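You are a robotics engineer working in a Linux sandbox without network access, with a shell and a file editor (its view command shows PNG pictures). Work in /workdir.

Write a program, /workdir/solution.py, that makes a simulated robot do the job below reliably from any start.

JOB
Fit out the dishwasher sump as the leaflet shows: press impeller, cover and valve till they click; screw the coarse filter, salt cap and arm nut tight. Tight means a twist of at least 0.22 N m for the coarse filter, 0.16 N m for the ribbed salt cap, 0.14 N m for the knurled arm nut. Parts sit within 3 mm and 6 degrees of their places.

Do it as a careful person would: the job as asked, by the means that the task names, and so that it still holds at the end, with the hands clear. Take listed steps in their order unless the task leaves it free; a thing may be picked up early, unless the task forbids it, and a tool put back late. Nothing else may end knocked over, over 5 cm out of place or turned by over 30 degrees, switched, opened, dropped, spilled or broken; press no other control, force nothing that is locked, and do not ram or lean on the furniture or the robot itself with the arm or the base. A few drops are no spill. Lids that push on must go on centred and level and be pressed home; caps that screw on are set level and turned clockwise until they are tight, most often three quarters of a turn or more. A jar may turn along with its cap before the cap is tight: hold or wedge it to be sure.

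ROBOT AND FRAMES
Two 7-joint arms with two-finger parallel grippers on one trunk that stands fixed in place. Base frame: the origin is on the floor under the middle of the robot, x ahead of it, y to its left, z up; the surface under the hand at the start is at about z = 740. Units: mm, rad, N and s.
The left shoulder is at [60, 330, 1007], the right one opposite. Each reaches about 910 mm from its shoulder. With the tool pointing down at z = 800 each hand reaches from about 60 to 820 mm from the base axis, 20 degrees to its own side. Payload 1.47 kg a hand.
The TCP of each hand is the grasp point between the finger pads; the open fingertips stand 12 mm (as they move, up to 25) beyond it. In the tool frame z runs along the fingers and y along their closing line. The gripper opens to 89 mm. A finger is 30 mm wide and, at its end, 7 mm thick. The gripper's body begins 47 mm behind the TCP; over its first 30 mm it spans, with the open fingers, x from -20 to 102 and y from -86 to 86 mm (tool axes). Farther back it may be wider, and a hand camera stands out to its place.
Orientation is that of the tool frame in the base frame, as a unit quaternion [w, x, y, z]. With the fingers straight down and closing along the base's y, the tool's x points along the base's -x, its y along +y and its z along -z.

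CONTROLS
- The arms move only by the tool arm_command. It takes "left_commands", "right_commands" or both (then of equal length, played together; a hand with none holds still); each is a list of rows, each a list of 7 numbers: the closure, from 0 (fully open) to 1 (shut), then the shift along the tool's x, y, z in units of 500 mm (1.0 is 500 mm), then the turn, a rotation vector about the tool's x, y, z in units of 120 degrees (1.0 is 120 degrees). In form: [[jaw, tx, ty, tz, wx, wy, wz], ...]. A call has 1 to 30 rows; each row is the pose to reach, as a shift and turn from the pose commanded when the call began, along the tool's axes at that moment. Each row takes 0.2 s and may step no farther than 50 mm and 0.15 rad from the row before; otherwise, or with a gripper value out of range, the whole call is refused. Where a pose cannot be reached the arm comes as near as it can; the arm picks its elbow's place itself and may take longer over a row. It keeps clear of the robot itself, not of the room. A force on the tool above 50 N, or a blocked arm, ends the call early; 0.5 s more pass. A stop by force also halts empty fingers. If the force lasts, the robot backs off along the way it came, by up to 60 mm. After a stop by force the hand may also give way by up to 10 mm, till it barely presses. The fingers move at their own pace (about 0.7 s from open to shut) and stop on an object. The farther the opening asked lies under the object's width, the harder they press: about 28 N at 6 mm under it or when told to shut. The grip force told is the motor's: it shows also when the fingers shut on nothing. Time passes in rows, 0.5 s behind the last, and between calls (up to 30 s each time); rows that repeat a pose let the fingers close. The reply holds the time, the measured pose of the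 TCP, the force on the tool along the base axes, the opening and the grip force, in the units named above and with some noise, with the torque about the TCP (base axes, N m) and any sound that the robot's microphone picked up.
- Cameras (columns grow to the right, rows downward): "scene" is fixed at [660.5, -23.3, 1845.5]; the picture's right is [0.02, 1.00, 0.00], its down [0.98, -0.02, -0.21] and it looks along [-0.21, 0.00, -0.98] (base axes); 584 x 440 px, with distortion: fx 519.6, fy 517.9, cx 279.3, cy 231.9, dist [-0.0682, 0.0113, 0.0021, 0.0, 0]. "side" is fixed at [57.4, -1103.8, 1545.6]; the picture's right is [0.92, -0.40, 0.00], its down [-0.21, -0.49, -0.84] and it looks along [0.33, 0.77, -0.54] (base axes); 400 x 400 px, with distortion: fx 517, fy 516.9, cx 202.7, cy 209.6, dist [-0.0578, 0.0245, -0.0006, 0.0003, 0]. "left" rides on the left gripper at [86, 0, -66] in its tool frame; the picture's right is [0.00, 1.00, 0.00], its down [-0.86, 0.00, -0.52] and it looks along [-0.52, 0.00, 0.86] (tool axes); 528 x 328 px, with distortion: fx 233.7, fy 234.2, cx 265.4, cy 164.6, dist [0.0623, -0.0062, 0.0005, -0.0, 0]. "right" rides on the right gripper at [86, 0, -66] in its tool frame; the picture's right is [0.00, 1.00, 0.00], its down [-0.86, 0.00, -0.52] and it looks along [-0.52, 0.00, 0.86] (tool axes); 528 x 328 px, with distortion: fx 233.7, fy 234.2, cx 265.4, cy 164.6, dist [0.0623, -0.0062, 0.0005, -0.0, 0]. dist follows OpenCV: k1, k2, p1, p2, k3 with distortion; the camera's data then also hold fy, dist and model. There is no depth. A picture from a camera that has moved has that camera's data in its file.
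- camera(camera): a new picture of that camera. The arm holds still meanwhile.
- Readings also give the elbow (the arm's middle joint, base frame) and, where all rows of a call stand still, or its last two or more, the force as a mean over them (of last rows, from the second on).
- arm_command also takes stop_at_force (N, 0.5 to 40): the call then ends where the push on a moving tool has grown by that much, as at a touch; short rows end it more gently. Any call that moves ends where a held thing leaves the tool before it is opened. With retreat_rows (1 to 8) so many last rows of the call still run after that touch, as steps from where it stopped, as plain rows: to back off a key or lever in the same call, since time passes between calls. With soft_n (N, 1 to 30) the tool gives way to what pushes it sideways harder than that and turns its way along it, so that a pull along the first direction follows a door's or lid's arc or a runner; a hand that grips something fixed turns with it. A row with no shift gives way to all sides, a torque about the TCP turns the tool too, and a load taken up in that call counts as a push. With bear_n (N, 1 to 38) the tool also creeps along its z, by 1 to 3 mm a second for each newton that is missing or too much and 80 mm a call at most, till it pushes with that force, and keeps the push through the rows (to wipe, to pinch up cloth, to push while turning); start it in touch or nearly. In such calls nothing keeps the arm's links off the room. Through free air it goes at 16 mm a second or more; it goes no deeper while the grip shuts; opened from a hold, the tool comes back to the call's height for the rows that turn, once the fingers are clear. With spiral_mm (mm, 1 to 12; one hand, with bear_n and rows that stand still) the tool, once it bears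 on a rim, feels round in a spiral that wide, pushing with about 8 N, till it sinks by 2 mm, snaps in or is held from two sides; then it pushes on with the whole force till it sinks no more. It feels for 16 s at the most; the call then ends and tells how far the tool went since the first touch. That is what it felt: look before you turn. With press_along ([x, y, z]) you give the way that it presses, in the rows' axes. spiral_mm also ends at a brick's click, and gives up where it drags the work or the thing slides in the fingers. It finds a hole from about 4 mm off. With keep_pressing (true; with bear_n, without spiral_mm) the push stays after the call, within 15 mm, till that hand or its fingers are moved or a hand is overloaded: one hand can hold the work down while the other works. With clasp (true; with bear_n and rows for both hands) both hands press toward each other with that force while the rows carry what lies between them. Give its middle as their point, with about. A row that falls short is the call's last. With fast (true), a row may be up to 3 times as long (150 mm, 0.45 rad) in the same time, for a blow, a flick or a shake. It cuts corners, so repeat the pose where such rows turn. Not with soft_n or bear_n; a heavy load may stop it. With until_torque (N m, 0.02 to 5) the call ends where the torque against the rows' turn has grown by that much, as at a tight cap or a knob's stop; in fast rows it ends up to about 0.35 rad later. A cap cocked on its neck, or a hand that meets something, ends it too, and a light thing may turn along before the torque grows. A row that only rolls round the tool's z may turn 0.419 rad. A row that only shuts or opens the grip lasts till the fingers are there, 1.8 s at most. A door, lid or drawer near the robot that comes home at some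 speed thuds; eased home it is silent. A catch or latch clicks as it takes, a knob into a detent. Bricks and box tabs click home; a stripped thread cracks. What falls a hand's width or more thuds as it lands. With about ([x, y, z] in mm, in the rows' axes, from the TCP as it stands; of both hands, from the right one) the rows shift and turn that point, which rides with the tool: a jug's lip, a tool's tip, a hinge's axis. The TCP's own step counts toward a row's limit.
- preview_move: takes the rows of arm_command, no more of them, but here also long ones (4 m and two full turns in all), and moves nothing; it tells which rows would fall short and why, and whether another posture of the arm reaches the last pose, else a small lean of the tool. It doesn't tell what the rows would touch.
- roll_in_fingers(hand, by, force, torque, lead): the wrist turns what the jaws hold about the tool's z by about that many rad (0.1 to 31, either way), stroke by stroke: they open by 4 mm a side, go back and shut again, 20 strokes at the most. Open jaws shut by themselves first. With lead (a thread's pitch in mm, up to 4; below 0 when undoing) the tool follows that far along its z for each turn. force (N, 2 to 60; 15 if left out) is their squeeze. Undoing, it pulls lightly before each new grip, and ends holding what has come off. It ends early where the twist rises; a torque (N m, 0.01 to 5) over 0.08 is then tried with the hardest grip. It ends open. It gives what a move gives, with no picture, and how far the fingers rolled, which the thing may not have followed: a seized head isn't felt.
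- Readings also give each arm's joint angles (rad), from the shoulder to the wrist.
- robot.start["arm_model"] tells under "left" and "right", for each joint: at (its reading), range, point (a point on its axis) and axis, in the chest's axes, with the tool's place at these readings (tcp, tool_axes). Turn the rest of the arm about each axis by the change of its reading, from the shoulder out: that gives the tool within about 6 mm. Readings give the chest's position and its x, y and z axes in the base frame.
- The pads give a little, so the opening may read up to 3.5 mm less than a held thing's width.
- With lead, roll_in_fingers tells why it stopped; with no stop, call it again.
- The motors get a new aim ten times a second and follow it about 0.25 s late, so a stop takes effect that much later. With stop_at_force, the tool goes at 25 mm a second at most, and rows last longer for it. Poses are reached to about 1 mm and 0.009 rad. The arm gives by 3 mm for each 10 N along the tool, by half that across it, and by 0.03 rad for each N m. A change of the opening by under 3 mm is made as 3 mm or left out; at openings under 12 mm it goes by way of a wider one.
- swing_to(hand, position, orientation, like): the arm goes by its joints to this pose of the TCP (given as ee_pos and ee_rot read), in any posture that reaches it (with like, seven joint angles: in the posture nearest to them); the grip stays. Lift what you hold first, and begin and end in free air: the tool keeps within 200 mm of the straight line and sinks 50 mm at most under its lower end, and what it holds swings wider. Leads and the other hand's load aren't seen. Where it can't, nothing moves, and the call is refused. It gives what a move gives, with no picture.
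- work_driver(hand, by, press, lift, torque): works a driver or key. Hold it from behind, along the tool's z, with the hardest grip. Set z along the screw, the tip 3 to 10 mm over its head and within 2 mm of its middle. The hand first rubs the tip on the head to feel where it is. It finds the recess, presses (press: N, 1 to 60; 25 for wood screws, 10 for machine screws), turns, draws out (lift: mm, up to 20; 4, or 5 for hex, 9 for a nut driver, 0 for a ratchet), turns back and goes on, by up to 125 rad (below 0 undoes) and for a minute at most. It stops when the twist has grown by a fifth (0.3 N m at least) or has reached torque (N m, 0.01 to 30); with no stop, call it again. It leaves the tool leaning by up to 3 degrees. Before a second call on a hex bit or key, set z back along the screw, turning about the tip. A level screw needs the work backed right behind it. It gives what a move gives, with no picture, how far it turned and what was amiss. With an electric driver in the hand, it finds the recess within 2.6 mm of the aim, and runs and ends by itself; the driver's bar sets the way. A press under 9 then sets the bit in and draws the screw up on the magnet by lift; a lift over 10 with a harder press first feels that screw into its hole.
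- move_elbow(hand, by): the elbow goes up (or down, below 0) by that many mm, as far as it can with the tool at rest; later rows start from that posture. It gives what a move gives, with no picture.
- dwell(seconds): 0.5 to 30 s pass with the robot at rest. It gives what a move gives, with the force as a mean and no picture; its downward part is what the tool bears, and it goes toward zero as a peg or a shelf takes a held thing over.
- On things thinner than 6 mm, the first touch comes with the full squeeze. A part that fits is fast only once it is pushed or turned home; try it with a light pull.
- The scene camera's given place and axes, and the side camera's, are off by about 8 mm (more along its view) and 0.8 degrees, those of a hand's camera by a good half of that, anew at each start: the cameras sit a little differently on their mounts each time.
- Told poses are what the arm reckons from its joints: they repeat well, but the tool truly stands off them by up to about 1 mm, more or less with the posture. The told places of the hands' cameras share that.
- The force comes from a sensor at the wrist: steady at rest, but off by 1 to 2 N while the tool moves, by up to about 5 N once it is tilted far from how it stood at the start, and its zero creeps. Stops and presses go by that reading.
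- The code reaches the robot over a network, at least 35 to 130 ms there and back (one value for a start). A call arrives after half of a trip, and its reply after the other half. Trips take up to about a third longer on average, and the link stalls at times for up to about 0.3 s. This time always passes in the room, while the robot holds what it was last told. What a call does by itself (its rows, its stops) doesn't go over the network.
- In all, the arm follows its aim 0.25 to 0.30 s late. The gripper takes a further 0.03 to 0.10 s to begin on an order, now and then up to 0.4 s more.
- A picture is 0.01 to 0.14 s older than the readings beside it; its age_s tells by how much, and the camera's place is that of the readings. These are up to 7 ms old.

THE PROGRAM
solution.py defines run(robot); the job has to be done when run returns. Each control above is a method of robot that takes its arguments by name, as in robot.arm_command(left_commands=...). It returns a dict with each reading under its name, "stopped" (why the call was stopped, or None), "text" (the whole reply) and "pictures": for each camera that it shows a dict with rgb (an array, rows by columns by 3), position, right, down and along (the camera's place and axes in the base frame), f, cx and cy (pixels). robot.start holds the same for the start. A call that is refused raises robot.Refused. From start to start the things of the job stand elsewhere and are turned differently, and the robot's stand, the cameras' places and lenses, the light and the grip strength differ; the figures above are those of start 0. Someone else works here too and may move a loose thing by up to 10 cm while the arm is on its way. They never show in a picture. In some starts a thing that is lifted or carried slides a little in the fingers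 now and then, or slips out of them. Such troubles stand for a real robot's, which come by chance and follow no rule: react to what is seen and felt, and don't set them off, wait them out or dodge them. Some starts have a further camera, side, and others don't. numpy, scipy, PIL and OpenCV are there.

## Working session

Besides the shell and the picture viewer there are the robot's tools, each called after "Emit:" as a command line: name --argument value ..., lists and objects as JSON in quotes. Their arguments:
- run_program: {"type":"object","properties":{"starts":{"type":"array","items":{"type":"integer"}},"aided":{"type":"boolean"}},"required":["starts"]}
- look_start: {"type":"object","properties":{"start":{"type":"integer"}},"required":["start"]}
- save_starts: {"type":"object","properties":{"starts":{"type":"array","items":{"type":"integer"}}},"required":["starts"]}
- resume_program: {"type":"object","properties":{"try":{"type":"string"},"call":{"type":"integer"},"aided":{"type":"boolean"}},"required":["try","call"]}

Start 0 reads:
time: 0.0
left_ee_pos: [404.3, 225.5, 1045.5]
left_ee_rot: [0.0, -0.002, 1.0, 0.0]
left_wrist_force: [0.0, 0.0, 0.0]
left_torque: [0.0, 0.0, 0.0]
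left_grip_width: 88.9
left_finger_force: 0.0
left_joint angles: [0.895, -0.469, -0.485, 2.206, -0.216, 1.361, -2.637]
left_elbow: [22.1, 416.0, 1289.0]
right_ee_pos: [447.3, -118.6, 1044.5]
right_ee_rot: [0.0, 0.0, 1.0, 0.0]
right_wrist_force: [0.0, 0.0, 0.0]
right_torque: [0.0, 0.0, 0.0]
right_grip_width: 88.9
right_finger_force: 0.0
right_joint angles: [0.723, -0.133, -0.209, 1.96, -0.028, 1.312, -2.618]
right_elbow: [76.0, -329.9, 1303.8]
chest position: [0.0, -0.1, 1007.1]
chest axes: [[1.0, 0.0004, 0.0], [-0.0004, 1.0, 0.0], [0.0, 0.0, 1.0]]
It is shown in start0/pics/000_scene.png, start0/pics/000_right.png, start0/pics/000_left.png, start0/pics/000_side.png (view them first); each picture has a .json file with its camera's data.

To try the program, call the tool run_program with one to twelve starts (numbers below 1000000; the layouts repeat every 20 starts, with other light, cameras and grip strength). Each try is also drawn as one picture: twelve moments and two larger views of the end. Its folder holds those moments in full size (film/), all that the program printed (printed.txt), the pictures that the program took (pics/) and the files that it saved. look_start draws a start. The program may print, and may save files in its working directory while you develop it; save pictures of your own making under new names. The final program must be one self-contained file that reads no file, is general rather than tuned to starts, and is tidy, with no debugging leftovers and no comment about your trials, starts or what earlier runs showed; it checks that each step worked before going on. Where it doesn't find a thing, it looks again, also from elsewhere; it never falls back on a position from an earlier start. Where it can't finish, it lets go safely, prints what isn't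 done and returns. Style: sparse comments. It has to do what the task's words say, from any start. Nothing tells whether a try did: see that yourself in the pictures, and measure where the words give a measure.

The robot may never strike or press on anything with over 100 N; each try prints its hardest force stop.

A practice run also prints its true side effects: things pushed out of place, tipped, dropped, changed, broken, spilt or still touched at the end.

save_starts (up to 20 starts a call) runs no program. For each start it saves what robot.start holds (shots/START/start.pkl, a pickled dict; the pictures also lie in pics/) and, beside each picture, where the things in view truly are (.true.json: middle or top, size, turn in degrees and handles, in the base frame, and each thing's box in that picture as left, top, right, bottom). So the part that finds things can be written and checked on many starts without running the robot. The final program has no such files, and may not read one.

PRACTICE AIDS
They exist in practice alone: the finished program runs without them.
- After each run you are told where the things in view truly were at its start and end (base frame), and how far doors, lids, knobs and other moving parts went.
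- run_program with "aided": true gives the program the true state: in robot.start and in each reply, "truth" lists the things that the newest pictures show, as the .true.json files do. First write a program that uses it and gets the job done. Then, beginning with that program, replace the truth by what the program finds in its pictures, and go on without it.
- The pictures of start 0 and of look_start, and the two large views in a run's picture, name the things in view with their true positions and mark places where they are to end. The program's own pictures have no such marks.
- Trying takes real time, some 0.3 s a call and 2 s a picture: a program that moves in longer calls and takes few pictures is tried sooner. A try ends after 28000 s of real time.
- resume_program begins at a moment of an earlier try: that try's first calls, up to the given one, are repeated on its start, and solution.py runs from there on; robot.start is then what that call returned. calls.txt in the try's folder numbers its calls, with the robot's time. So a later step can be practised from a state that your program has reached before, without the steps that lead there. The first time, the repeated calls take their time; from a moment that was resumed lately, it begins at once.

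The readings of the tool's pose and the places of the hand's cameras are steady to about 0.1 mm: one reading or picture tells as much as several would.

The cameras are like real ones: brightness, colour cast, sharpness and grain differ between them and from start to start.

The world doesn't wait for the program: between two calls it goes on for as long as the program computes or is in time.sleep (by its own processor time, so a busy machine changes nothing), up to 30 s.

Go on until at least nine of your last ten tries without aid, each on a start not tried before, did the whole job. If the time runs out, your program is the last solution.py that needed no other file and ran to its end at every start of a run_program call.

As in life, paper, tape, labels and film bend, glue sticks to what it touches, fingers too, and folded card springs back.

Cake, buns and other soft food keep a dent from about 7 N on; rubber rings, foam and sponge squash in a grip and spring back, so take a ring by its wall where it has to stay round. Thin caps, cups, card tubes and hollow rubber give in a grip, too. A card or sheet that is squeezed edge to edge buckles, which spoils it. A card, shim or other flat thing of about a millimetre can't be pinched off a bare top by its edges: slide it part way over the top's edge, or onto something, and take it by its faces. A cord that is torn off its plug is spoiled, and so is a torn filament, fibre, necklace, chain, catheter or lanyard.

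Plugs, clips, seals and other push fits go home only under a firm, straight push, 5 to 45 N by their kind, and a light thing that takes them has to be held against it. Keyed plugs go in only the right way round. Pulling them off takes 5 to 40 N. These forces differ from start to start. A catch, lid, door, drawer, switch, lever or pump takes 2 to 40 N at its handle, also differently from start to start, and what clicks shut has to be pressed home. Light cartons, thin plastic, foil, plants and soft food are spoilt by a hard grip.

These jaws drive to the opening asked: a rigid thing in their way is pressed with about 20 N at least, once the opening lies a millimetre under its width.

```bash
cd /workdir; ls -laR . | head -50; for f in start0/pics/*.json; do echo $f; cat $f; echo; done; nproc; python3 -V
```

```text
.:
total 16
drwxr-xr-x  4 agent agent 4096 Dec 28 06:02 .
drwxr-xr-x 22 root  root  4096 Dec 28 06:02 ..
drwxr-xr-x  2 agent agent 4096 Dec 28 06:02 pics
drwxr-xr-x  3 agent agent 4096 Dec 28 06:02 start0

./pics:
total 8
drwxr-xr-x 2 agent agent 4096 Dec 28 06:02 .
drwxr-xr-x 4 agent agent 4096 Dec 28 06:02 ..

./start0:
total 12
drwxr-xr-x 3 agent agent 4096 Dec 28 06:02 .
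drwxr-xr-x 4 agent agent 4096 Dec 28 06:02 ..
drwxr-xr-x 2 agent agent 4096 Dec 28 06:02 pics

./start0/pics:
total 1136
drwxr-xr-x 2 agent agent   4096 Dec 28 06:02 .
drwxr-xr-x 3 agent agent   4096 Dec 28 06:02 ..
-rw-r--r-- 1 agent agent    270 Jan  1  1970 000_left.json
-rw-r--r-- 1 agent agent 233152 Jan  1  1970 000_left.png
-rw-r--r-- 1 agent agent    270 Jan  1  1970 000_right.json
-rw-r--r-- 1 agent agent 241711 Jan  1  1970 000_right.png
-rw-r--r-- 1 agent agent    269 Jan  1  1970 000_scene.json
-rw-r--r-- 1 agent agent 385072 Jan  1  1970 000_scene.png
-rw-r--r-- 1 agent agent    275 Jan  1  1970 000_side.json
-rw-r--r-- 1 agent agent 270230 Jan  1  1970 000_side.png
start0/pics/000_left.json
{"position": [317.8, 224.8, 1112.1], "right": [-0.0042, 1.0, -0.0019], "down": [0.8558, 0.0046, 0.5173], "along": [0.5173, 0.0005, -0.8558], "f": 233.7, "cx": 265.4, "cy": 164.6, "fy": 234.2, "dist": [0.0623, -0.0062, 0.0005, -0.0, 0], "model": "radial", "age_s": 0.044}
start0/pics/000_right.json
{"position": [360.7, -117.9, 1110.7], "right": [-0.002, 1.0, -0.0008], "down": [0.8557, 0.0021, 0.5174], "along": [0.5174, 0.0004, -0.8557], "f": 233.7, "cx": 265.4, "cy": 164.6, "fy": 234.2, "dist": [0.0623, -0.0062, 0.0005, -0.0, 0], "model": "radial", "age_s": 0.031}
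start0/pics/000_scene.json
{"position": [660.5, -23.3, 1845.5], "right": [0.0207, 0.9998, 0.0], "down": [0.9781, -0.0203, -0.2071], "along": [-0.207, 0.0043, -0.9783], "f": 519.6, "cx": 279.3, "cy": 231.9, "fy": 517.9, "dist": [-0.0682, 0.0113, 0.0021, 0.0, 0], "model": "radial", "age_s": 0.091}
start0/pics/000_side.json
{"position": [57.4, -1103.8, 1545.6], "right": [0.9179, -0.3967, 0.0], "down": [-0.213, -0.4928, -0.8436], "along": [0.3347, 0.7744, -0.5369], "f": 517.0, "cx": 202.7, "cy": 209.6, "fy": 516.9, "dist": [-0.0578, 0.0245, -0.0006, 0.0003, 0], "model": "radial", "age_s": 0.067}
2
Python 3.13.15
```

View /workdir/start0/pics/000_scene.png

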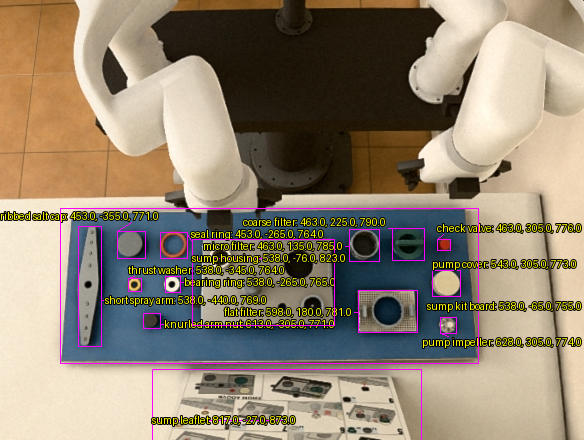

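View /workdir/start0/pics/000_right.png

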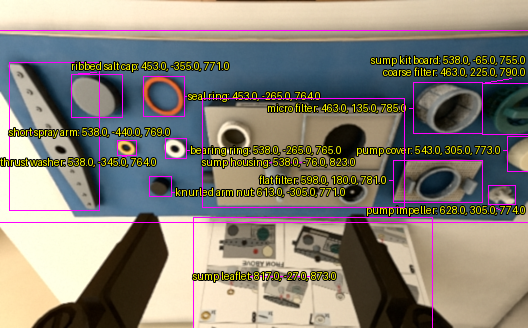

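View /workdir/start0/pics/000_left.png

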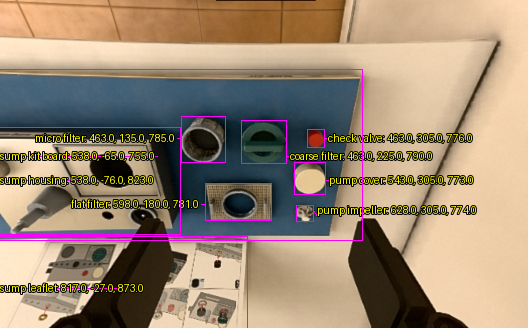

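View /workdir/start0/pics/000_side.png

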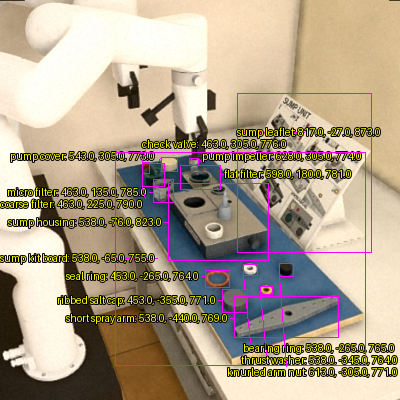

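Emit:
save_starts --starts '[0,1,2,3,4,5,6,7,8,9,10,11,12,13,14,15,16,17,18,19]'

```text
shots/0: start.pkl, pics/000_scene.true.json, pics/000_right.true.json, pics/000_left.true.json, pics/000_side.true.json
shots/1: start.pkl, pics/000_scene.true.json, pics/000_right.true.json, pics/000_left.true.json, pics/000_side.true.json
shots/2: start.pkl, pics/000_scene.true.json, pics/000_right.true.json, pics/000_left.true.json, pics/000_side.true.json
shots/3: start.pkl, pics/000_scene.true.json, pics/000_right.true.json, pics/000_left.true.json, pics/000_side.true.json
shots/4: start.pkl, pics/000_scene.true.json, pics/000_right.true.json, pics/000_left.true.json, pics/000_side.true.json
shots/5: start.pkl, pics/000_scene.true.json, pics/000_right.true.json, pics/000_left.true.json, pics/000_side.true.json
shots/6: start.pkl, pics/000_scene.true.json, pics/000_right.true.json, pics/000_left.true.json, pics/000_side.true.json
shots/7: start.pkl, pics/000_scene.true.json, pics/000_right.true.json, pics/000_left.true.json, pics/000_side.true.json
shots/8: start.pkl, pics/000_scene.true.json, pics/000_right.true.json, pics/000_left.true.json, pics/000_side.true.json
shots/9: start.pkl, pics/000_scene.true.json, pics/000_right.true.json, pics/000_left.true.json, pics/000_side.true.json
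shots/10: start.pkl, pics/000_scene.true.json, pics/000_right.true.json, pics/000_left.true.json, pics/000_side.true.json
shots/11: start.pkl, pics/000_scene.true.json, pics/000_right.true.json, pics/000_left.true.json, pics/000_side.true.json
shots/12: start.pkl, pics/000_scene.true.json, pics/000_right.true.json, pics/000_left.true.json, pics/000_side.true.json
shots/13: start.pkl, pics/000_scene.true.json, pics/000_right.true.json, pics/000_left.true.json, pics/000_side.true.json
shots/14: start.pkl, pics/000_scene.true.json, pics/000_right.true.json, pics/000_left.true.json, pics/000_side.true.json
shots/15: start.pkl, pics/000_scene.true.json, pics/000_right.true.json, pics/000_left.true.json, pics/000_side.true.json
shots/16: start.pkl, pics/000_scene.true.json, pics/000_right.true.json, pics/000_left.true.json, pics/000_side.true.json
shots/17: start.pkl, pics/000_scene.true.json, pics/000_right.true.json, pics/000_left.true.json, pics/000_side.true.json
shots/18: start.pkl, pics/000_scene.true.json, pics/000_right.true.json, pics/000_left.true.json, pics/000_side.true.json
shots/19: start.pkl, pics/000_scene.true.json, pics/000_right.true.json, pics/000_left.true.json, pics/000_side.true.json
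```

```bash
cd /workdir; ls -R shots/0 shots/1; cat shots/0/pics/000_scene.true.json; echo; python3 -c "
import pickle
s=pickle.load(open('shots/0/start.pkl','rb'))
for k,v in s.items():
    if k!='pictures': print(k,':',v)
    else:
        for c,p in v.items(): print(c,{a:(b if a!='rgb' else b.shape) for a,b in p.items()})
"
```

```text
shots/0:
pics
start.pkl

shots/0/pics:
000_left.json
000_left.png
000_left.true.json
000_right.json
000_right.png
000_right.true.json
000_scene.json
000_scene.png
000_scene.true.json
000_side.json
000_side.png
000_side.true.json

shots/1:
pics
start.pkl

shots/1/pics:
000_left.json
000_left.png
000_left.true.json
000_right.json
000_right.png
000_right.true.json
000_scene.json
000_scene.png
000_scene.true.json
000_side.json
000_side.png
000_side.true.json
{"time_s": 0.0, "things": [{"name": "micro filter", "centre": [463.0, 135.0, 785.0], "size": [57.0, 57.0, 46.0], "yaw": -90.0, "tilt": 0, "foot_top_z": [762.0, 808.0], "box": [349, 229, 379, 261]}, {"name": "flat filter", "centre": [598.0, 180.0, 781.0], "size": [116.0, 84.0, 22.0], "yaw": -90.0, "tilt": 0, "foot_top_z": [770.0, 792.0], "box": [358, 290, 417, 332]}, {"name": "seal ring", "centre": [453.0, -265.0, 764.0], "size": [56.0, 56.0, 4.0], "yaw": -90.0, "tilt": 0, "foot_top_z": [762.0, 766.0], "box": [160, 232, 187, 258]}, {"name": "bearing ring", "centre": [538.0, -265.0, 765.0], "size": [32.0, 32.0, 7.0], "yaw": -90.0, "tilt": 0, "foot_top_z": [762.0, 769.0], "box": [165, 276, 180, 292]}, {"name": "short spray arm", "centre": [538.0, -440.0, 769.0], "size": [250.0, 42.0, 14.0], "yaw": 0.0, "tilt": 0, "foot_top_z": [762.0, 776.0], "box": [78, 226, 101, 346]}, {"name": "thrust washer", "centre": [538.0, -345.0, 764.0], "size": [26.0, 26.0, 4.0], "yaw": -90.0, "tilt": 0, "foot_top_z":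 [762.0, 766.0], "box": [128, 278, 141, 291]}, {"name": "pump impeller", "centre": [628.0, 305.0, 774.0], "size": [32.0, 30.0, 24.0], "yaw": -90.0, "tilt": 0, "foot_top_z": [762.0, 786.0], "box": [440, 317, 456, 333]}, {"name": "pump cover", "centre": [543.0, 305.0, 773.0], "size": [52.0, 52.0, 22.0], "yaw": -90.0, "tilt": 0, "foot_top_z": [762.0, 784.0], "box": [432, 270, 460, 296]}, {"name": "check valve", "centre": [463.0, 305.0, 776.0], "size": [23.0, 23.0, 29.0], "yaw": -90.0, "tilt": 0, "foot_top_z": [762.0, 791.0], "box": [437, 239, 450, 250]}, {"name": "coarse filter", "centre": [463.0, 225.0, 790.0], "size": [66.0, 66.0, 56.0], "yaw": -90.0, "tilt": 0, "foot_top_z": [762.0, 818.0], "box": [392, 228, 424, 260]}, {"name": "ribbed salt cap", "centre": [453.0, -355.0, 771.0], "size": [54.0, 54.0, 19.0], "yaw": -90.0, "tilt": 0, "foot_top_z": [762.0, 781.0], "box": [117, 231, 145, 258]}, {"name": "knurled arm nut", "centre": [613.0, -305.0, 771.0], "size": [30.0, 30.0, 18.0], "yaw": -90.0, "tilt": 0, "foot_top_z": [762.0, 780.0], "box": [143, 313, 160, 328]}, {"name": "sump housing", "centre": [538.0, -76.0, 823.0], "size": [282.0, 170.0, 123.0], "yaw": -90.0, "tilt": 0, "foot_top_z": [762.0, 885.0], "box": [192, 239, 334, 325]}, {"name": "sump kit board", "centre": [538.0, -65.0, 755.0], "size": [860.0, 320.0, 30.0], "yaw": -90.0, "tilt": 0, "foot_top_z": [740.0, 770.0], "box": [60, 208, 478, 363]}, {"name": "sump leaflet", "centre": [817.0, -27.0, 873.0], "size": [420.0, 193.0, 265.0], "yaw": -92.0, "tilt": 0, "foot_top_z": [740.0, 1005.0], "box": [152, 369, 421, 470]}]}
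stopped : None
text : time: 0.0
left_ee_pos: [404.3, 225.5, 1045.5]
left_ee_rot: [0.0, -0.002, 1.0, 0.0]
left_wrist_force: [0.0, 0.0, 0.0]
left_torque: [0.0, 0.0, 0.0]
left_grip_width: 88.9
left_finger_force: 0.0
left_joint angles: [0.895, -0.469, -0.485, 2.206, -0.216, 1.361, -2.637]
left_elbow: [22.1, 416.0, 1289.0]
right_ee_pos: [447.3, -118.6, 1044.5]
right_ee_rot: [0.0, 0.0, 1.0, 0.0]
right_wrist_force: [0.0, 0.0, 0.0]
right_torque: [0.0, 0.0, 0.0]
right_grip_width: 88.9
right_finger_force: 0.0
right_joint angles: [0.723, -0.133, -0.209, 1.96, -0.028, 1.312, -2.618]
right_elbow: [76.0, -329.9, 1303.8]
chest position: [0.0, -0.1, 1007.1]
chest axes: [[1.0, 0.0004, 0.0], [-0.0004, 1.0, 0.0], [0.0, 0.0, 1.0]]
time : 0.0
left_ee_pos : [404.3, 225.5, 1045.5]
left_ee_rot : [0.0, -0.002, 1.0, 0.0]
left_wrist_force : [0.0, 0.0, 0.0]
left_torque : [0.0, 0.0, 0.0]
left_grip_width : 88.9
left_finger_force : 0.0
left_joint angles : [0.895, -0.469, -0.485, 2.206, -0.216, 1.361, -2.637]
left_elbow : [22.1, 416.0, 1289.0]
right_ee_pos : [447.3, -118.6, 1044.5]
right_ee_rot : [0.0, 0.0, 1.0, 0.0]
right_wrist_force : [0.0, 0.0, 0.0]
right_torque : [0.0, 0.0, 0.0]
right_grip_width : 88.9
right_finger_force : 0.0
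right_joint angles : [0.723, -0.133, -0.209, 1.96, -0.028, 1.312, -2.618]
right_elbow : [76.0, -329.9, 1303.8]
chest position : [0.0, -0.1, 1007.1]
chest axes : [[1.0, 0.0004, 0.0], [-0.0004, 1.0, 0.0], [0.0, 0.0, 1.0]]
scene {'position': array([ 660.5,  -23.3, 1845.5]), 'right': array([0.0207, 0.9998, 0.    ]), 'down': array([ 0.9781, -0.0203, -0.2071]), 'along': array([-0.207 ,  0.0043, -0.9783]), 'f': 519.6, 'cx': 279.3, 'cy': 231.9, 'fy': 517.9, 'dist': array([-0.0682,  0.0113,  0.0021,  0.    ,  0.    ]), 'model': 'radial', 'age_s': 0.091, 'rgb': (440, 584, 3)}
right {'position': array([ 360.7, -117.9, 1110.7]), 'right': array([-2.e-03,  1.e+00, -8.e-04]), 'down': array([0.8557, 0.0021, 0.5174]), 'along': array([ 5.174e-01,  4.000e-04, -8.557e-01]), 'f': 233.7, 'cx': 265.4, 'cy': 164.6, 'fy': 234.2, 'dist': array([ 0.0623, -0.0062,  0.0005, -0.    ,  0.    ]), 'model': 'radial', 'age_s': 0.031, 'rgb': (328, 528, 3)}
left {'position': array([ 317.8,  224.8, 1112.1]), 'right': array([-0.0042,  1.    , -0.0019]), 'down': array([0.8558, 0.0046, 0.5173]), 'along': array([ 5.173e-01,  5.000e-04, -8.558e-01]), 'f': 233.7, 'cx': 265.4, 'cy': 164.6, 'fy': 234.2, 'dist': array([ 0.0623, -0.0062,  0.0005, -0.    ,  0.    ]), 'model': 'radial', 'age_s': 0.044, 'rgb': (328, 528, 3)}
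side {'position': array([   57.4, -1103.8,  1545.6]), 'right': array([ 0.9179, -0.3967,  0.    ]), 'down': array([-0.213 , -0.4928, -0.8436]), 'along': array([ 0.3347,  0.7744, -0.5369]), 'f': 517.0, 'cx': 202.7, 'cy': 209.6, 'fy': 516.9, 'dist': array([-0.0578,  0.0245, -0.0006,  0.0003,  0.    ]), 'model': 'radial', 'age_s': 0.067, 'rgb': (400, 400, 3)}
arm_model : {'left': {'at': [0.89623, -0.46897, -0.48555, 2.20557, -0.21625, 1.36223, -2.63719], 'range': [[-3.05433, 3.05433], [-2.02458, 2.05949], [-3.05433, 3.05433], [-0.05236, 3.15905], [-3.05433, 3.05433], [-1.65806, 3.10669], [-3.05433, 3.05433]], 'point': [[60.0, 330.0, 0.0], [60.0, 330.0, 0.0], [-22.7, 433.4, 261.4], [22.3, 416.4, 282.4], [337.8, 262.2, 285.4], [337.8, 262.2, 285.4], [404.4, 225.6, 188.4]], 'axis': [[0.0, 0.0, -1.0], [0.781, 0.6246, 0.0], [0.2823, -0.353, -0.892], [0.4308, 0.8775, -0.2109], [-0.8576, 0.4708, 0.2072], [0.481, 0.8767, -0.001], [0.0005, 0.0008, 1.0]], 'slides': [False, False, False, False, False, False, False], 'tcp': [404.3, 225.5, 38.6], 'tool_axes': [[-1.0, -0.0025, 0.0005], [-0.0025, 1.0, -0.0008], [-0.0005, -0.0008, -1.0]]}, 'right': {'at': [0.72326, -0.13247, -0.20944, 1.95931, -0.02827, 1.31249, -2.61887], 'range': [[-3.05433, 3.05433], [-2.02458, 2.05949], [-3.05433, 3.05433], [-0.05236, 3.15905], [-3.05433, 3.05433], [-1.65806, 3.10669], [-3.05433, 3.05433]], 'point': [[60.0, -330.0, 0.0], [60.0, -330.0, 0.0], [31.0, -355.6, 290.4], [76.4, -330.1, 297.2], [381.5, -156.8, 284.5], [381.5, -156.8, 284.5], [447.3, -118.8, 187.5]], 'axis': [[0.0, 0.0, 1.0], [-0.6619, 0.7496, 0.0], [-0.0991, -0.0875, 0.9912], [-0.493, 0.8696, 0.0275], [0.8375, 0.4828, -0.2558], [-0.4994, 0.8664, 0.0002], [-0.0004, 0.0, -1.0]], 'slides': [False, False, False, False, False, False, False], 'tcp':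 [447.2, -118.8, 37.7], 'tool_axes': [[-1.0, -0.0002, 0.0004], [-0.0002, 1.0, 0.0], [-0.0004, 0.0, -1.0]]}}
```

```bash
cd /workdir; python3 -c "
import json,glob,pickle
import numpy as np
for i in range(20):
    th={}
    for f in glob.glob(f'shots/{i}/pics/*.true.json'):
        for t in json.load(open(f))['things']: th[t['name']]=t
    s=pickle.load(open(f'shots/{i}/start.pkl','rb'))
    print('---',i,list(s['pictures']),s['left_ee_pos'],s['right_ee_pos'],s['chest position'], s['pictures']['scene']['position'], s['pictures']['scene']['rgb'].shape,s['pictures']['left']['rgb'].shape,s['pictures']['left']['f'])
    if i<6:
      for n in sorted(th): t=th[n]; print('  ',n,t['centre'],t['size'],t['yaw'],t['tilt'],t['foot_top_z'])
    else: print(sorted(th), th['sump housing']['centre'],th['sump housing']['yaw'],th['sump kit board']['centre'],th['sump leaflet']['centre'],th['sump leaflet']['yaw'])
"
python3 -c "
from PIL import Image
W=Image.new('RGB',(584*3,440*3))
for i in range(9): W.paste(Image.open(f'/workdir/shots/{i}/pics/000_scene.png').resize((584,440)),(584*(i%3),440*(i//3)))
W.save('/tmp/m.png')"
```

```text
--- 0 ['scene', 'right', 'left', 'side'] [404.3, 225.5, 1045.5] [447.3, -118.6, 1044.5] [0.0, -0.1, 1007.1] [ 660.5  -23.3 1845.5] (440, 584, 3) (328, 528, 3) 233.7
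   bearing ring [538.0, -265.0, 765.0] [32.0, 32.0, 7.0] -90.0 0 [762.0, 769.0]
   check valve [463.0, 305.0, 776.0] [23.0, 23.0, 29.0] -90.0 0 [762.0, 791.0]
   coarse filter [463.0, 225.0, 790.0] [66.0, 66.0, 56.0] -90.0 0 [762.0, 818.0]
   flat filter [598.0, 180.0, 781.0] [116.0, 84.0, 22.0] -90.0 0 [770.0, 792.0]
   knurled arm nut [613.0, -305.0, 771.0] [30.0, 30.0, 18.0] -90.0 0 [762.0, 780.0]
   micro filter [463.0, 135.0, 785.0] [57.0, 57.0, 46.0] -90.0 0 [762.0, 808.0]
   pump cover [543.0, 305.0, 773.0] [52.0, 52.0, 22.0] -90.0 0 [762.0, 784.0]
   pump impeller [628.0, 305.0, 774.0] [32.0, 30.0, 24.0] -90.0 0 [762.0, 786.0]
   ribbed salt cap [453.0, -355.0, 771.0] [54.0, 54.0, 19.0] -90.0 0 [762.0, 781.0]
   seal ring [453.0, -265.0, 764.0] [56.0, 56.0, 4.0] -90.0 0 [762.0, 766.0]
   short spray arm [538.0, -440.0, 769.0] [250.0, 42.0, 14.0] 0.0 0 [762.0, 776.0]
   sump housing [538.0, -76.0, 823.0] [282.0, 170.0, 123.0] -90.0 0 [762.0, 885.0]
   sump kit board [538.0, -65.0, 755.0] [860.0, 320.0, 30.0] -90.0 0 [740.0, 770.0]
   sump leaflet [817.0, -27.0, 873.0] [420.0, 193.0, 265.0] -92.0 0 [740.0, 1005.0]
   thrust washer [538.0, -345.0, 764.0] [26.0, 26.0, 4.0] -90.0 0 [762.0, 766.0]
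--- 1 ['scene', 'right', 'left', 'side'] [394.5, 241.7, 1060.9] [388.6, -48.1, 1064.0] [-0.0, 0.1, 1007.1] [ 286.3 -246.6 1779.2] (440, 584, 3) (328, 528, 3) 233.7
   bearing ring [588.0, -215.0, 765.0] [32.0, 32.0, 7.0] -90.0 0 [762.0, 769.0]
   check valve [513.0, 355.0, 776.0] [23.0, 23.0, 29.0] -90.0 0 [762.0, 791.0]
   coarse filter [513.0, 275.0, 790.0] [66.0, 66.0, 56.0] -90.0 0 [762.0, 818.0]
   flat filter [648.0, 230.0, 781.0] [116.0, 84.0, 22.0] -90.0 0 [770.0, 792.0]
   knurled arm nut [663.0, -255.0, 771.0] [30.0, 30.0, 18.0] -90.0 0 [762.0, 780.0]
   micro filter [513.0, 185.0, 785.0] [57.0, 57.0, 46.0] -90.0 0 [762.0, 808.0]
   pump cover [593.0, 355.0, 773.0] [52.0, 52.0, 22.0] -90.0 0 [762.0, 784.0]
   pump impeller [678.0, 355.0, 774.0] [32.0, 30.0, 24.0] -90.0 0 [762.0, 786.0]
   ribbed salt cap [503.0, -305.0, 771.0] [54.0, 54.0, 19.0] -90.0 0 [762.0, 781.0]
   seal ring [503.0, -215.0, 764.0] [56.0, 56.0, 4.0] -90.0 0 [762.0, 766.0]
   short spray arm [588.0, -390.0, 769.0] [250.0, 42.0, 14.0] 0.0 0 [762.0, 776.0]
   sump housing [588.0, -26.0, 823.0] [282.0, 170.0, 123.0] -90.0 0 [762.0, 885.0]
   sump kit board [588.0, -15.0, 755.0] [860.0, 320.0, 30.0] -90.0 0 [740.0, 770.0]
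   thrust washer [588.0, -295.0, 764.0] [26.0, 26.0, 4.0] -90.0 0 [762.0, 766.0]
--- 2 ['scene', 'right', 'left', 'side'] [398.5, 235.5, 1060.0] [374.9, -114.3, 1073.1] [-0.0, 0.0, 1007.0] [ 302.4 -363.9 2101. ] (440, 584, 3) (328, 528, 3) 233.7
   bearing ring [638.0, -215.0, 765.0] [32.0, 32.0, 7.0] -90.0 0 [762.0, 769.0]
   check valve [563.0, 355.0, 776.0] [23.0, 23.0, 29.0] -90.0 0 [762.0, 791.0]
   coarse filter [563.0, 275.0, 790.0] [66.0, 66.0, 56.0] -90.0 0 [762.0, 818.0]
   flat filter [698.0, 230.0, 781.0] [116.0, 84.0, 22.0] -90.0 0 [770.0, 792.0]
   knurled arm nut [713.0, -255.0, 771.0] [30.0, 30.0, 18.0] -90.0 0 [762.0, 780.0]
   micro filter [563.0, 185.0, 785.0] [57.0, 57.0, 46.0] -90.0 0 [762.0, 808.0]
   pump cover [643.0, 355.0, 773.0] [52.0, 52.0, 22.0] -90.0 0 [762.0, 784.0]
   pump impeller [728.0, 355.0, 774.0] [32.0, 30.0, 24.0] -90.0 0 [762.0, 786.0]
   ribbed salt cap [553.0, -305.0, 771.0] [54.0, 54.0, 19.0] -90.0 0 [762.0, 781.0]
   seal ring [553.0, -215.0, 764.0] [56.0, 56.0, 4.0] -90.0 0 [762.0, 766.0]
   short spray arm [638.0, -390.0, 769.0] [250.0, 42.0, 14.0] 0.0 0 [762.0, 776.0]
   sump housing [638.0, -26.0, 823.0] [282.0, 170.0, 123.0] -90.0 0 [762.0, 885.0]
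   sump kit board [638.0, -15.0, 755.0] [860.0, 320.0, 30.0] -90.0 0 [740.0, 770.0]
   thrust washer [638.0, -295.0, 764.0] [26.0, 26.0, 4.0] -90.0 0 [762.0, 766.0]
--- 3 ['scene', 'right', 'left', 'side'] [410.2, 214.8, 1073.8] [378.3, -101.7, 1061.3] [0.0, -0.0, 1007.1] [ 302.4 -194.9 1791.5] (440, 584, 3) (328, 528, 3) 233.7
   bearing ring [638.0, -265.0, 765.0] [32.0, 32.0, 7.0] -90.0 0 [762.0, 769.0]
   check valve [563.0, 305.0, 776.0] [23.0, 23.0, 29.0] -90.0 0 [762.0, 791.0]
   coarse filter [563.0, 225.0, 790.0] [66.0, 66.0, 56.0] -90.0 0 [762.0, 818.0]
   flat filter [698.0, 180.0, 781.0] [116.0, 84.0, 22.0] -90.0 0 [770.0, 792.0]
   knurled arm nut [713.0, -305.0, 771.0] [30.0, 30.0, 18.0] -90.0 0 [762.0, 780.0]
   micro filter [563.0, 135.0, 785.0] [57.0, 57.0, 46.0] -90.0 0 [762.0, 808.0]
   pump cover [643.0, 305.0, 773.0] [52.0, 52.0, 22.0] -90.0 0 [762.0, 784.0]
   pump impeller [728.0, 305.0, 774.0] [32.0, 30.0, 24.0] -90.0 0 [762.0, 786.0]
   ribbed salt cap [553.0, -355.0, 771.0] [54.0, 54.0, 19.0] -90.0 0 [762.0, 781.0]
   seal ring [553.0, -265.0, 764.0] [56.0, 56.0, 4.0] -90.0 0 [762.0, 766.0]
   short spray arm [638.0, -440.0, 769.0] [250.0, 42.0, 14.0] 0.0 0 [762.0, 776.0]
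   sump housing [638.0, -76.0, 823.0] [282.0, 170.0, 123.0] -90.0 0 [762.0, 885.0]
   sump kit board [638.0, -65.0, 755.0] [860.0, 320.0, 30.0] -90.0 0 [740.0, 770.0]
   thrust washer [638.0, -345.0, 764.0] [26.0, 26.0, 4.0] -90.0 0 [762.0, 766.0]
--- 4 ['scene', 'right', 'left', 'side'] [362.9, 147.1, 1129.0] [359.9, -154.3, 1126.9] [0.1, -0.1, 1006.9] [ 362.2 -152.5 1843.8] (440, 584, 3) (328, 528, 3) 233.7
   bearing ring [638.0, -315.0, 765.0] [32.0, 32.0, 7.0] -90.0 0 [762.0, 769.0]
   check valve [563.0, 255.0, 776.0] [23.0, 23.0, 29.0] -90.0 0 [762.0, 791.0]
   coarse filter [563.0, 175.0, 790.0] [66.0, 66.0, 56.0] -90.0 0 [762.0, 818.0]
   flat filter [698.0, 130.0, 781.0] [116.0, 84.0, 22.0] -90.0 0 [770.0, 792.0]
   knurled arm nut [713.0, -355.0, 771.0] [30.0, 30.0, 18.0] -90.0 0 [762.0, 780.0]
   micro filter [563.0, 85.0, 785.0] [57.0, 57.0, 46.0] -90.0 0 [762.0, 808.0]
   pump cover [643.0, 255.0, 773.0] [52.0, 52.0, 22.0] -90.0 0 [762.0, 784.0]
   pump impeller [728.0, 255.0, 774.0] [32.0, 30.0, 24.0] -90.0 0 [762.0, 786.0]
   ribbed salt cap [553.0, -405.0, 771.0] [54.0, 54.0, 19.0] -90.0 0 [762.0, 781.0]
   seal ring [553.0, -315.0, 764.0] [56.0, 56.0, 4.0] -90.0 0 [762.0, 766.0]
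   short spray arm [638.0, -490.0, 769.0] [250.0, 42.0, 14.0] 0.0 0 [762.0, 776.0]
   sump housing [638.0, -126.0, 823.0] [282.0, 170.0, 123.0] -90.0 0 [762.0, 885.0]
   thrust washer [638.0, -395.0, 764.0] [26.0, 26.0, 4.0] -90.0 0 [762.0, 766.0]
--- 5 ['scene', 'right', 'left', 'side'] [359.2, 156.0, 1086.0] [443.4, -134.1, 1037.8] [0.0, -0.1, 1007.2] [ 262.7 -364.  2145.6] (440, 584, 3) (328, 528, 3) 233.7
   bearing ring [538.0, -315.0, 765.0] [32.0, 32.0, 7.0] -90.0 0 [762.0, 769.0]
   check valve [463.0, 255.0, 776.0] [23.0, 23.0, 29.0] -90.0 0 [762.0, 791.0]
   coarse filter [463.0, 175.0, 790.0] [66.0, 66.0, 56.0] -90.0 0 [762.0, 818.0]
   flat filter [598.0, 130.0, 781.0] [116.0, 84.0, 22.0] -90.0 0 [770.0, 792.0]
   knurled arm nut [613.0, -355.0, 771.0] [30.0, 30.0, 18.0] -90.0 0 [762.0, 780.0]
   micro filter [463.0, 85.0, 785.0] [57.0, 57.0, 46.0] -90.0 0 [762.0, 808.0]
   pump cover [543.0, 255.0, 773.0] [52.0, 52.0, 22.0] -90.0 0 [762.0, 784.0]
   pump impeller [628.0, 255.0, 774.0] [32.0, 30.0, 24.0] -90.0 0 [762.0, 786.0]
   ribbed salt cap [453.0, -405.0, 771.0] [54.0, 54.0, 19.0] -90.0 0 [762.0, 781.0]
   seal ring [453.0, -315.0, 764.0] [56.0, 56.0, 4.0] -90.0 0 [762.0, 766.0]
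   short spray arm [538.0, -490.0, 769.0] [250.0, 42.0, 14.0] 0.0 0 [762.0, 776.0]
   sump housing [538.0, -126.0, 823.0] [282.0, 170.0, 123.0] -90.0 0 [762.0, 885.0]
   sump kit board [538.0, -115.0, 755.0] [860.0, 320.0, 30.0] -90.0 0 [740.0, 770.0]
   thrust washer [538.0, -395.0, 764.0] [26.0, 26.0, 4.0] -90.0 0 [762.0, 766.0]
--- 6 ['scene', 'right', 'left', 'side'] [355.8, 165.0, 1098.8] [375.1, -112.2, 1073.9] [-0.1, 0.0, 1007.0] [ 131.6 -216.3 2143.8] (440, 584, 3) (328, 528, 3) 233.7Traceback (most recent call last):
  File "<string>", line 12, in <module>
    else: print(sorted(th), th['sump housing']['centre'],th['sump housing']['yaw'],th['sump kit board']['centre'],th['sump leaflet']['centre'],th['sump leaflet']['yaw'])
                                                                                                                  ~~^^^^^^^^^^^^^^^^
KeyError: 'sump leaflet'
```

View /tmp/m.png

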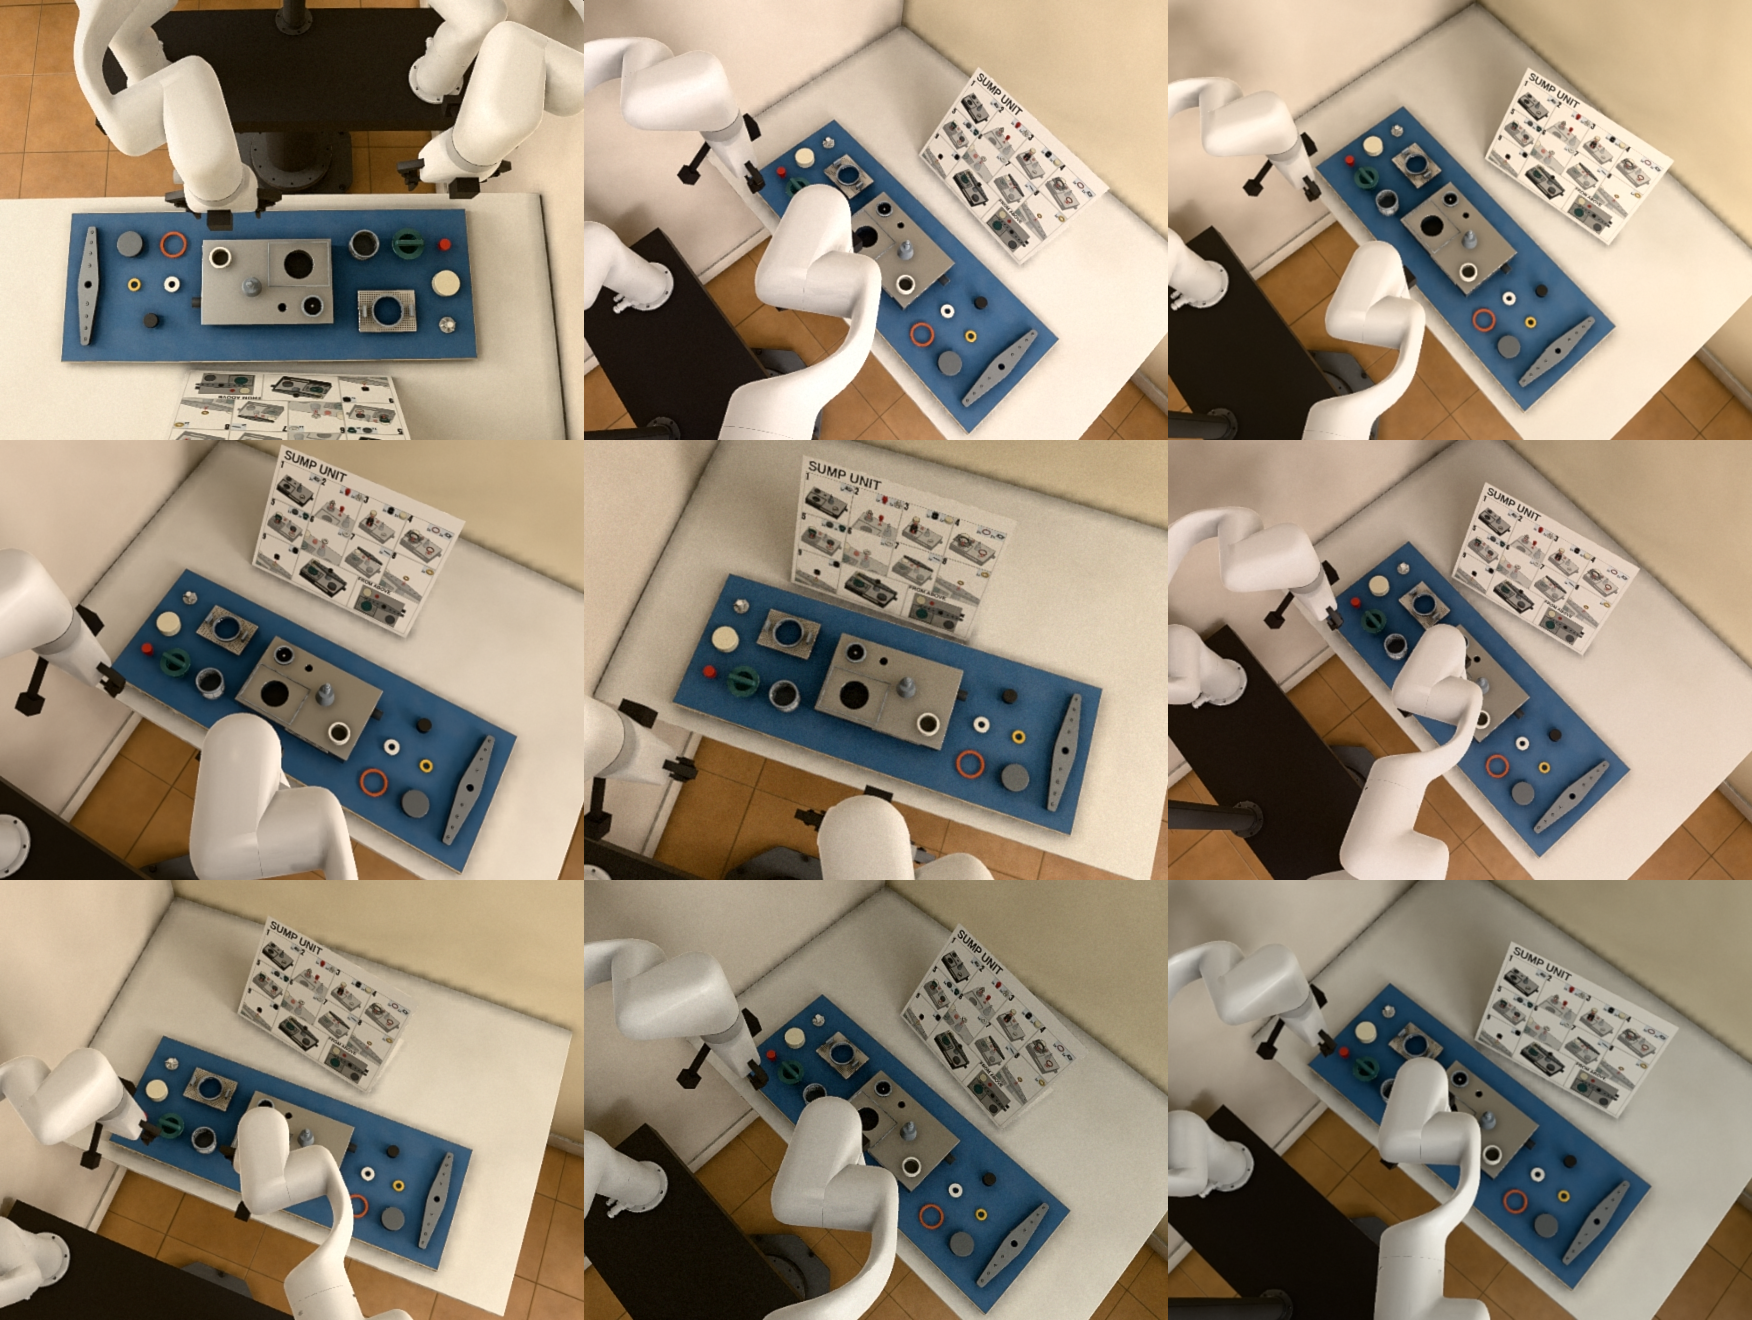

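```bash
cd /workdir; python3 -c "
import json,glob,pickle
import numpy as np
ref=None
for i in range(20):
    th={}
    for f in glob.glob(f'shots/{i}/pics/*.true.json'):
        for t in json.load(open(f))['things']: th[t['name']]=t
    s=pickle.load(open(f'shots/{i}/start.pkl','rb'))
    h=np.array(th['sump housing']['centre'])
    rel={n:(np.array(t['centre'])-h,t['yaw'],t['size']) for n,t in th.items()}
    if ref is None: ref=rel
    d={n:(list(rel[n][0]-ref[n][0]),rel[n][1]) for n in rel if n in ref and (np.abs(rel[n][0]-ref[n][0]).max()>0.5 or rel[n][1]!=ref[n][1] or rel[n][2]!=ref[n][2])}
    print(i,list(s['pictures']),h,len(th),d, s['left_ee_pos'],s['right_ee_pos'],s['left_ee_rot'],s['right_ee_rot'],s['pictures']['scene']['position'],s['pictures']['left']['f'],s['pictures']['right']['f'])
"
```

```text
0 ['scene', 'right', 'left', 'side'] [538. -76. 823.] 15 {} [404.3, 225.5, 1045.5] [447.3, -118.6, 1044.5] [0.0, -0.002, 1.0, 0.0] [0.0, 0.0, 1.0, 0.0] [ 660.5  -23.3 1845.5] 233.7 233.7
1 ['scene', 'right', 'left', 'side'] [588. -26. 823.] 14 {} [394.5, 241.7, 1060.9] [388.6, -48.1, 1064.0] [-0.001, 0.0, 1.0, 0.001] [0.001, -0.001, 1.0, 0.0] [ 286.3 -246.6 1779.2] 233.7 233.7
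2 ['scene', 'right', 'left', 'side'] [638. -26. 823.] 14 {} [398.5, 235.5, 1060.0] [374.9, -114.3, 1073.1] [0.0, -0.001, 1.0, 0.0] [0.0, 0.0, 1.0, 0.0] [ 302.4 -363.9 2101. ] 233.7 233.7
3 ['scene', 'right', 'left', 'side'] [638. -76. 823.] 14 {} [410.2, 214.8, 1073.8] [378.3, -101.7, 1061.3] [-0.001, -0.001, 1.0, 0.0] [0.0, 0.003, 1.0, 0.001] [ 302.4 -194.9 1791.5] 233.7 233.7
4 ['scene', 'right', 'left', 'side'] [ 638. -126.  823.] 13 {} [362.9, 147.1, 1129.0] [359.9, -154.3, 1126.9] [0.0, 0.0, 1.0, 0.0] [0.0, 0.0, 1.0, -0.001] [ 362.2 -152.5 1843.8] 233.7 233.7
5 ['scene', 'right', 'left', 'side'] [ 538. -126.  823.] 14 {} [359.2, 156.0, 1086.0] [443.4, -134.1, 1037.8] [-0.001, 0.001, 1.0, 0.001] [0.0, 0.001, 1.0, 0.0] [ 262.7 -364.  2145.6] 233.7 233.7
6 ['scene', 'right', 'left', 'side'] [ 538. -126.  823.] 14 {} [355.8, 165.0, 1098.8] [375.1, -112.2, 1073.9] [0.0, -0.001, 1.0, 0.0] [-0.001, 0.0, 1.0, 0.0] [ 131.6 -216.3 2143.8] 233.7 233.7
7 ['scene', 'right', 'left', 'side'] [588. -26. 823.] 14 {} [404.1, 227.3, 1061.4] [388.2, -49.0, 1048.3] [0.0, 0.0, 1.0, 0.001] [0.0, -0.001, 1.0, 0.0] [ 301.  -191.1 1803.1] 233.7 233.7
8 ['scene', 'right', 'left', 'side'] [538. -76. 823.] 14 {} [388.4, 251.3, 1077.8] [385.1, -70.9, 1104.2] [0.0, -0.001, 1.0, 0.0] [0.0, -0.001, 1.0, 0.0] [ 195.4 -300.7 2147.2] 233.7 233.7
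9 ['scene', 'right', 'left', 'side'] [488. -26. 823.] 14 {} [475.3, 420.1, 1095.6] [386.4, -66.1, 1080.5] [0.001, 0.001, 1.0, -0.001] [0.001, 0.001, 1.0, 0.0] [ 285.1 -197.2 1837.3] 233.7 233.7
10 ['scene', 'right', 'left', 'side'] [588. -76. 823.] 14 {} [400.4, 231.6, 1086.3] [384.8, -73.8, 1065.8] [0.0, 0.0, 1.0, 0.0] [0.0, 0.0, 1.0, 0.0] [ 347.9  -79.9 1824.9] 233.7 233.7
11 ['scene', 'right', 'left', 'side'] [538. -26. 823.] 14 {} [392.6, 245.9, 1053.7] [389.3, -44.7, 1076.8] [0.0, -0.001, 1.0, 0.0] [0.0, 0.0, 1.0, 0.0] [ 399.9  -41.9 1857.5] 233.7 233.7
12 ['scene', 'right', 'left', 'side'] [588. -26. 823.] 14 {} [472.0, 377.1, 1056.2] [444.0, -130.7, 1057.0] [0.0, 0.0, 1.0, 0.0] [0.0, 0.0, 1.0, 0.0] [ 674.6  -49.5 1846. ] 233.7 233.7
13 ['scene', 'right', 'left', 'side'] [538. -26. 823.] 14 {} [425.6, 315.9, 1028.7] [376.7, -107.1, 1086.4] [0.0, 0.0, 1.0, 0.0] [0.0, -0.001, 1.0, 0.0] [ 320.8  -88.5 1841. ] 233.7 233.7
14 ['scene', 'right', 'left', 'side'] [538.  24. 823.] 14 {} [490.0, 357.0, 1040.4] [461.4, -36.5, 1026.5] [0.0, -0.001, 1.0, 0.0] [0.0, 0.0, 1.0, 0.0] [ 249.4 -226.3 1775.5] 233.7 233.7
15 ['scene', 'right', 'left', 'side'] [ 538. -126.  823.] 14 {} [410.6, 213.6, 1031.5] [360.8, -153.6, 1091.1] [0.0, -0.001, 1.0, 0.0] [0.0, 0.0, 1.0, 0.0] [  53.6 -375.2 2101.7] 233.7 233.7
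16 ['scene', 'right', 'left', 'side'] [538. -76. 823.] 14 {} [391.2, 247.3, 1111.1] [368.7, -131.9, 1084.9] [0.0, 0.0, 1.0, 0.001] [0.0, 0.0, 1.0, 0.0] [ 340.9 -139.1 1829.4] 233.7 233.7
17 ['scene', 'right', 'left', 'side'] [ 438. -126.  823.] 15 {'sump leaflet': ([np.float64(47.0), np.float64(-89.0), np.float64(0.0)], -84.0)} [424.2, 185.4, 1029.3] [423.9, -185.7, 1082.6] [0.0, -0.001, 1.0, 0.0] [0.0, 0.0, 1.0, 0.0] [ 529.  -266.6 2189.5] 233.7 233.7
18 ['scene', 'right', 'left', 'side'] [488.  24. 823.] 15 {'sump leaflet': ([np.float64(78.0), np.float64(-52.0), np.float64(0.0)], -98.0)} [399.4, 353.3, 1056.5] [496.1, -4.8, 1052.4] [-0.001, 0.001, 1.0, 0.0] [0.001, 0.001, 1.0, 0.0] [ 264.8   60.7 1830.7] 233.7 233.7
19 ['scene', 'right', 'left', 'side'] [488.  24. 823.] 14 {} [414.3, 322.3, 1043.3] [386.4, -64.2, 1113.5] [0.0, -0.001, 1.0, -0.001] [0.0, 0.001, 1.0, 0.0] [ 564.8   87.1 1838.5] 233.7 233.7
```

Emit:
look_start --start 4

```text
time: 0.0
left_ee_pos: [362.9, 147.1, 1129.0]
left_ee_rot: [0.0, 0.0, 1.0, 0.0]
left_wrist_force: [0.0, 0.0, 0.0]
left_torque: [0.0, 0.0, 0.0]
left_grip_width: 88.8
left_finger_force: 0.0
left_joint angles: [0.642, -0.398, -0.075, 1.965, -0.03, 1.573, -2.567]
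left_elbow: [10.0, 371.9, 1297.0]
right_ee_pos: [359.9, -154.3, 1126.9]
right_ee_rot: [0.0, 0.0, 1.0, -0.001]
right_wrist_force: [0.0, 0.0, 0.0]
right_torque: [0.0, 0.0, 0.0]
right_grip_width: 88.8
right_finger_force: 0.0
right_joint angles: [1.133, -0.475, -0.435, 1.983, -0.195, 1.595, -2.407]
right_elbow: [40.9, -422.0, 1289.1]
chest position: [0.1, -0.1, 1006.9]
chest axes: [[1.0, 0.0, 0.0], [0.0, 1.0, 0.0], [0.0, 0.0, 1.0]]
pictures: runs/002_start4/pics/000_scene.png, runs/002_start4/pics/000_right.png, runs/002_start4/pics/000_left.png, runs/002_start4/pics/000_side.png
```

View /workdir/runs/002_start4/pics/000_scene.png

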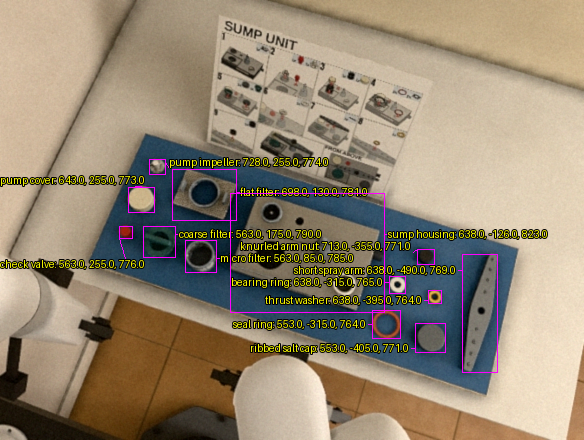

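```bash
cd /workdir; python3 -c "
from PIL import Image
W=Image.new('RGB',(584*3,440*4))
for i in range(9,20): W.paste(Image.open(f'/workdir/shots/{i}/pics/000_scene.png').resize((584,440)),(584*((i-9)%3),440*((i-9)//3)))
W.save('/tmp/m.png')"; ls -R runs
```

```text
runs:
002_start4

runs/002_start4:
pics

runs/002_start4/pics:
000_left.json
000_left.png
000_right.json
000_right.png
000_scene.json
000_scene.png
000_side.json
000_side.png
```

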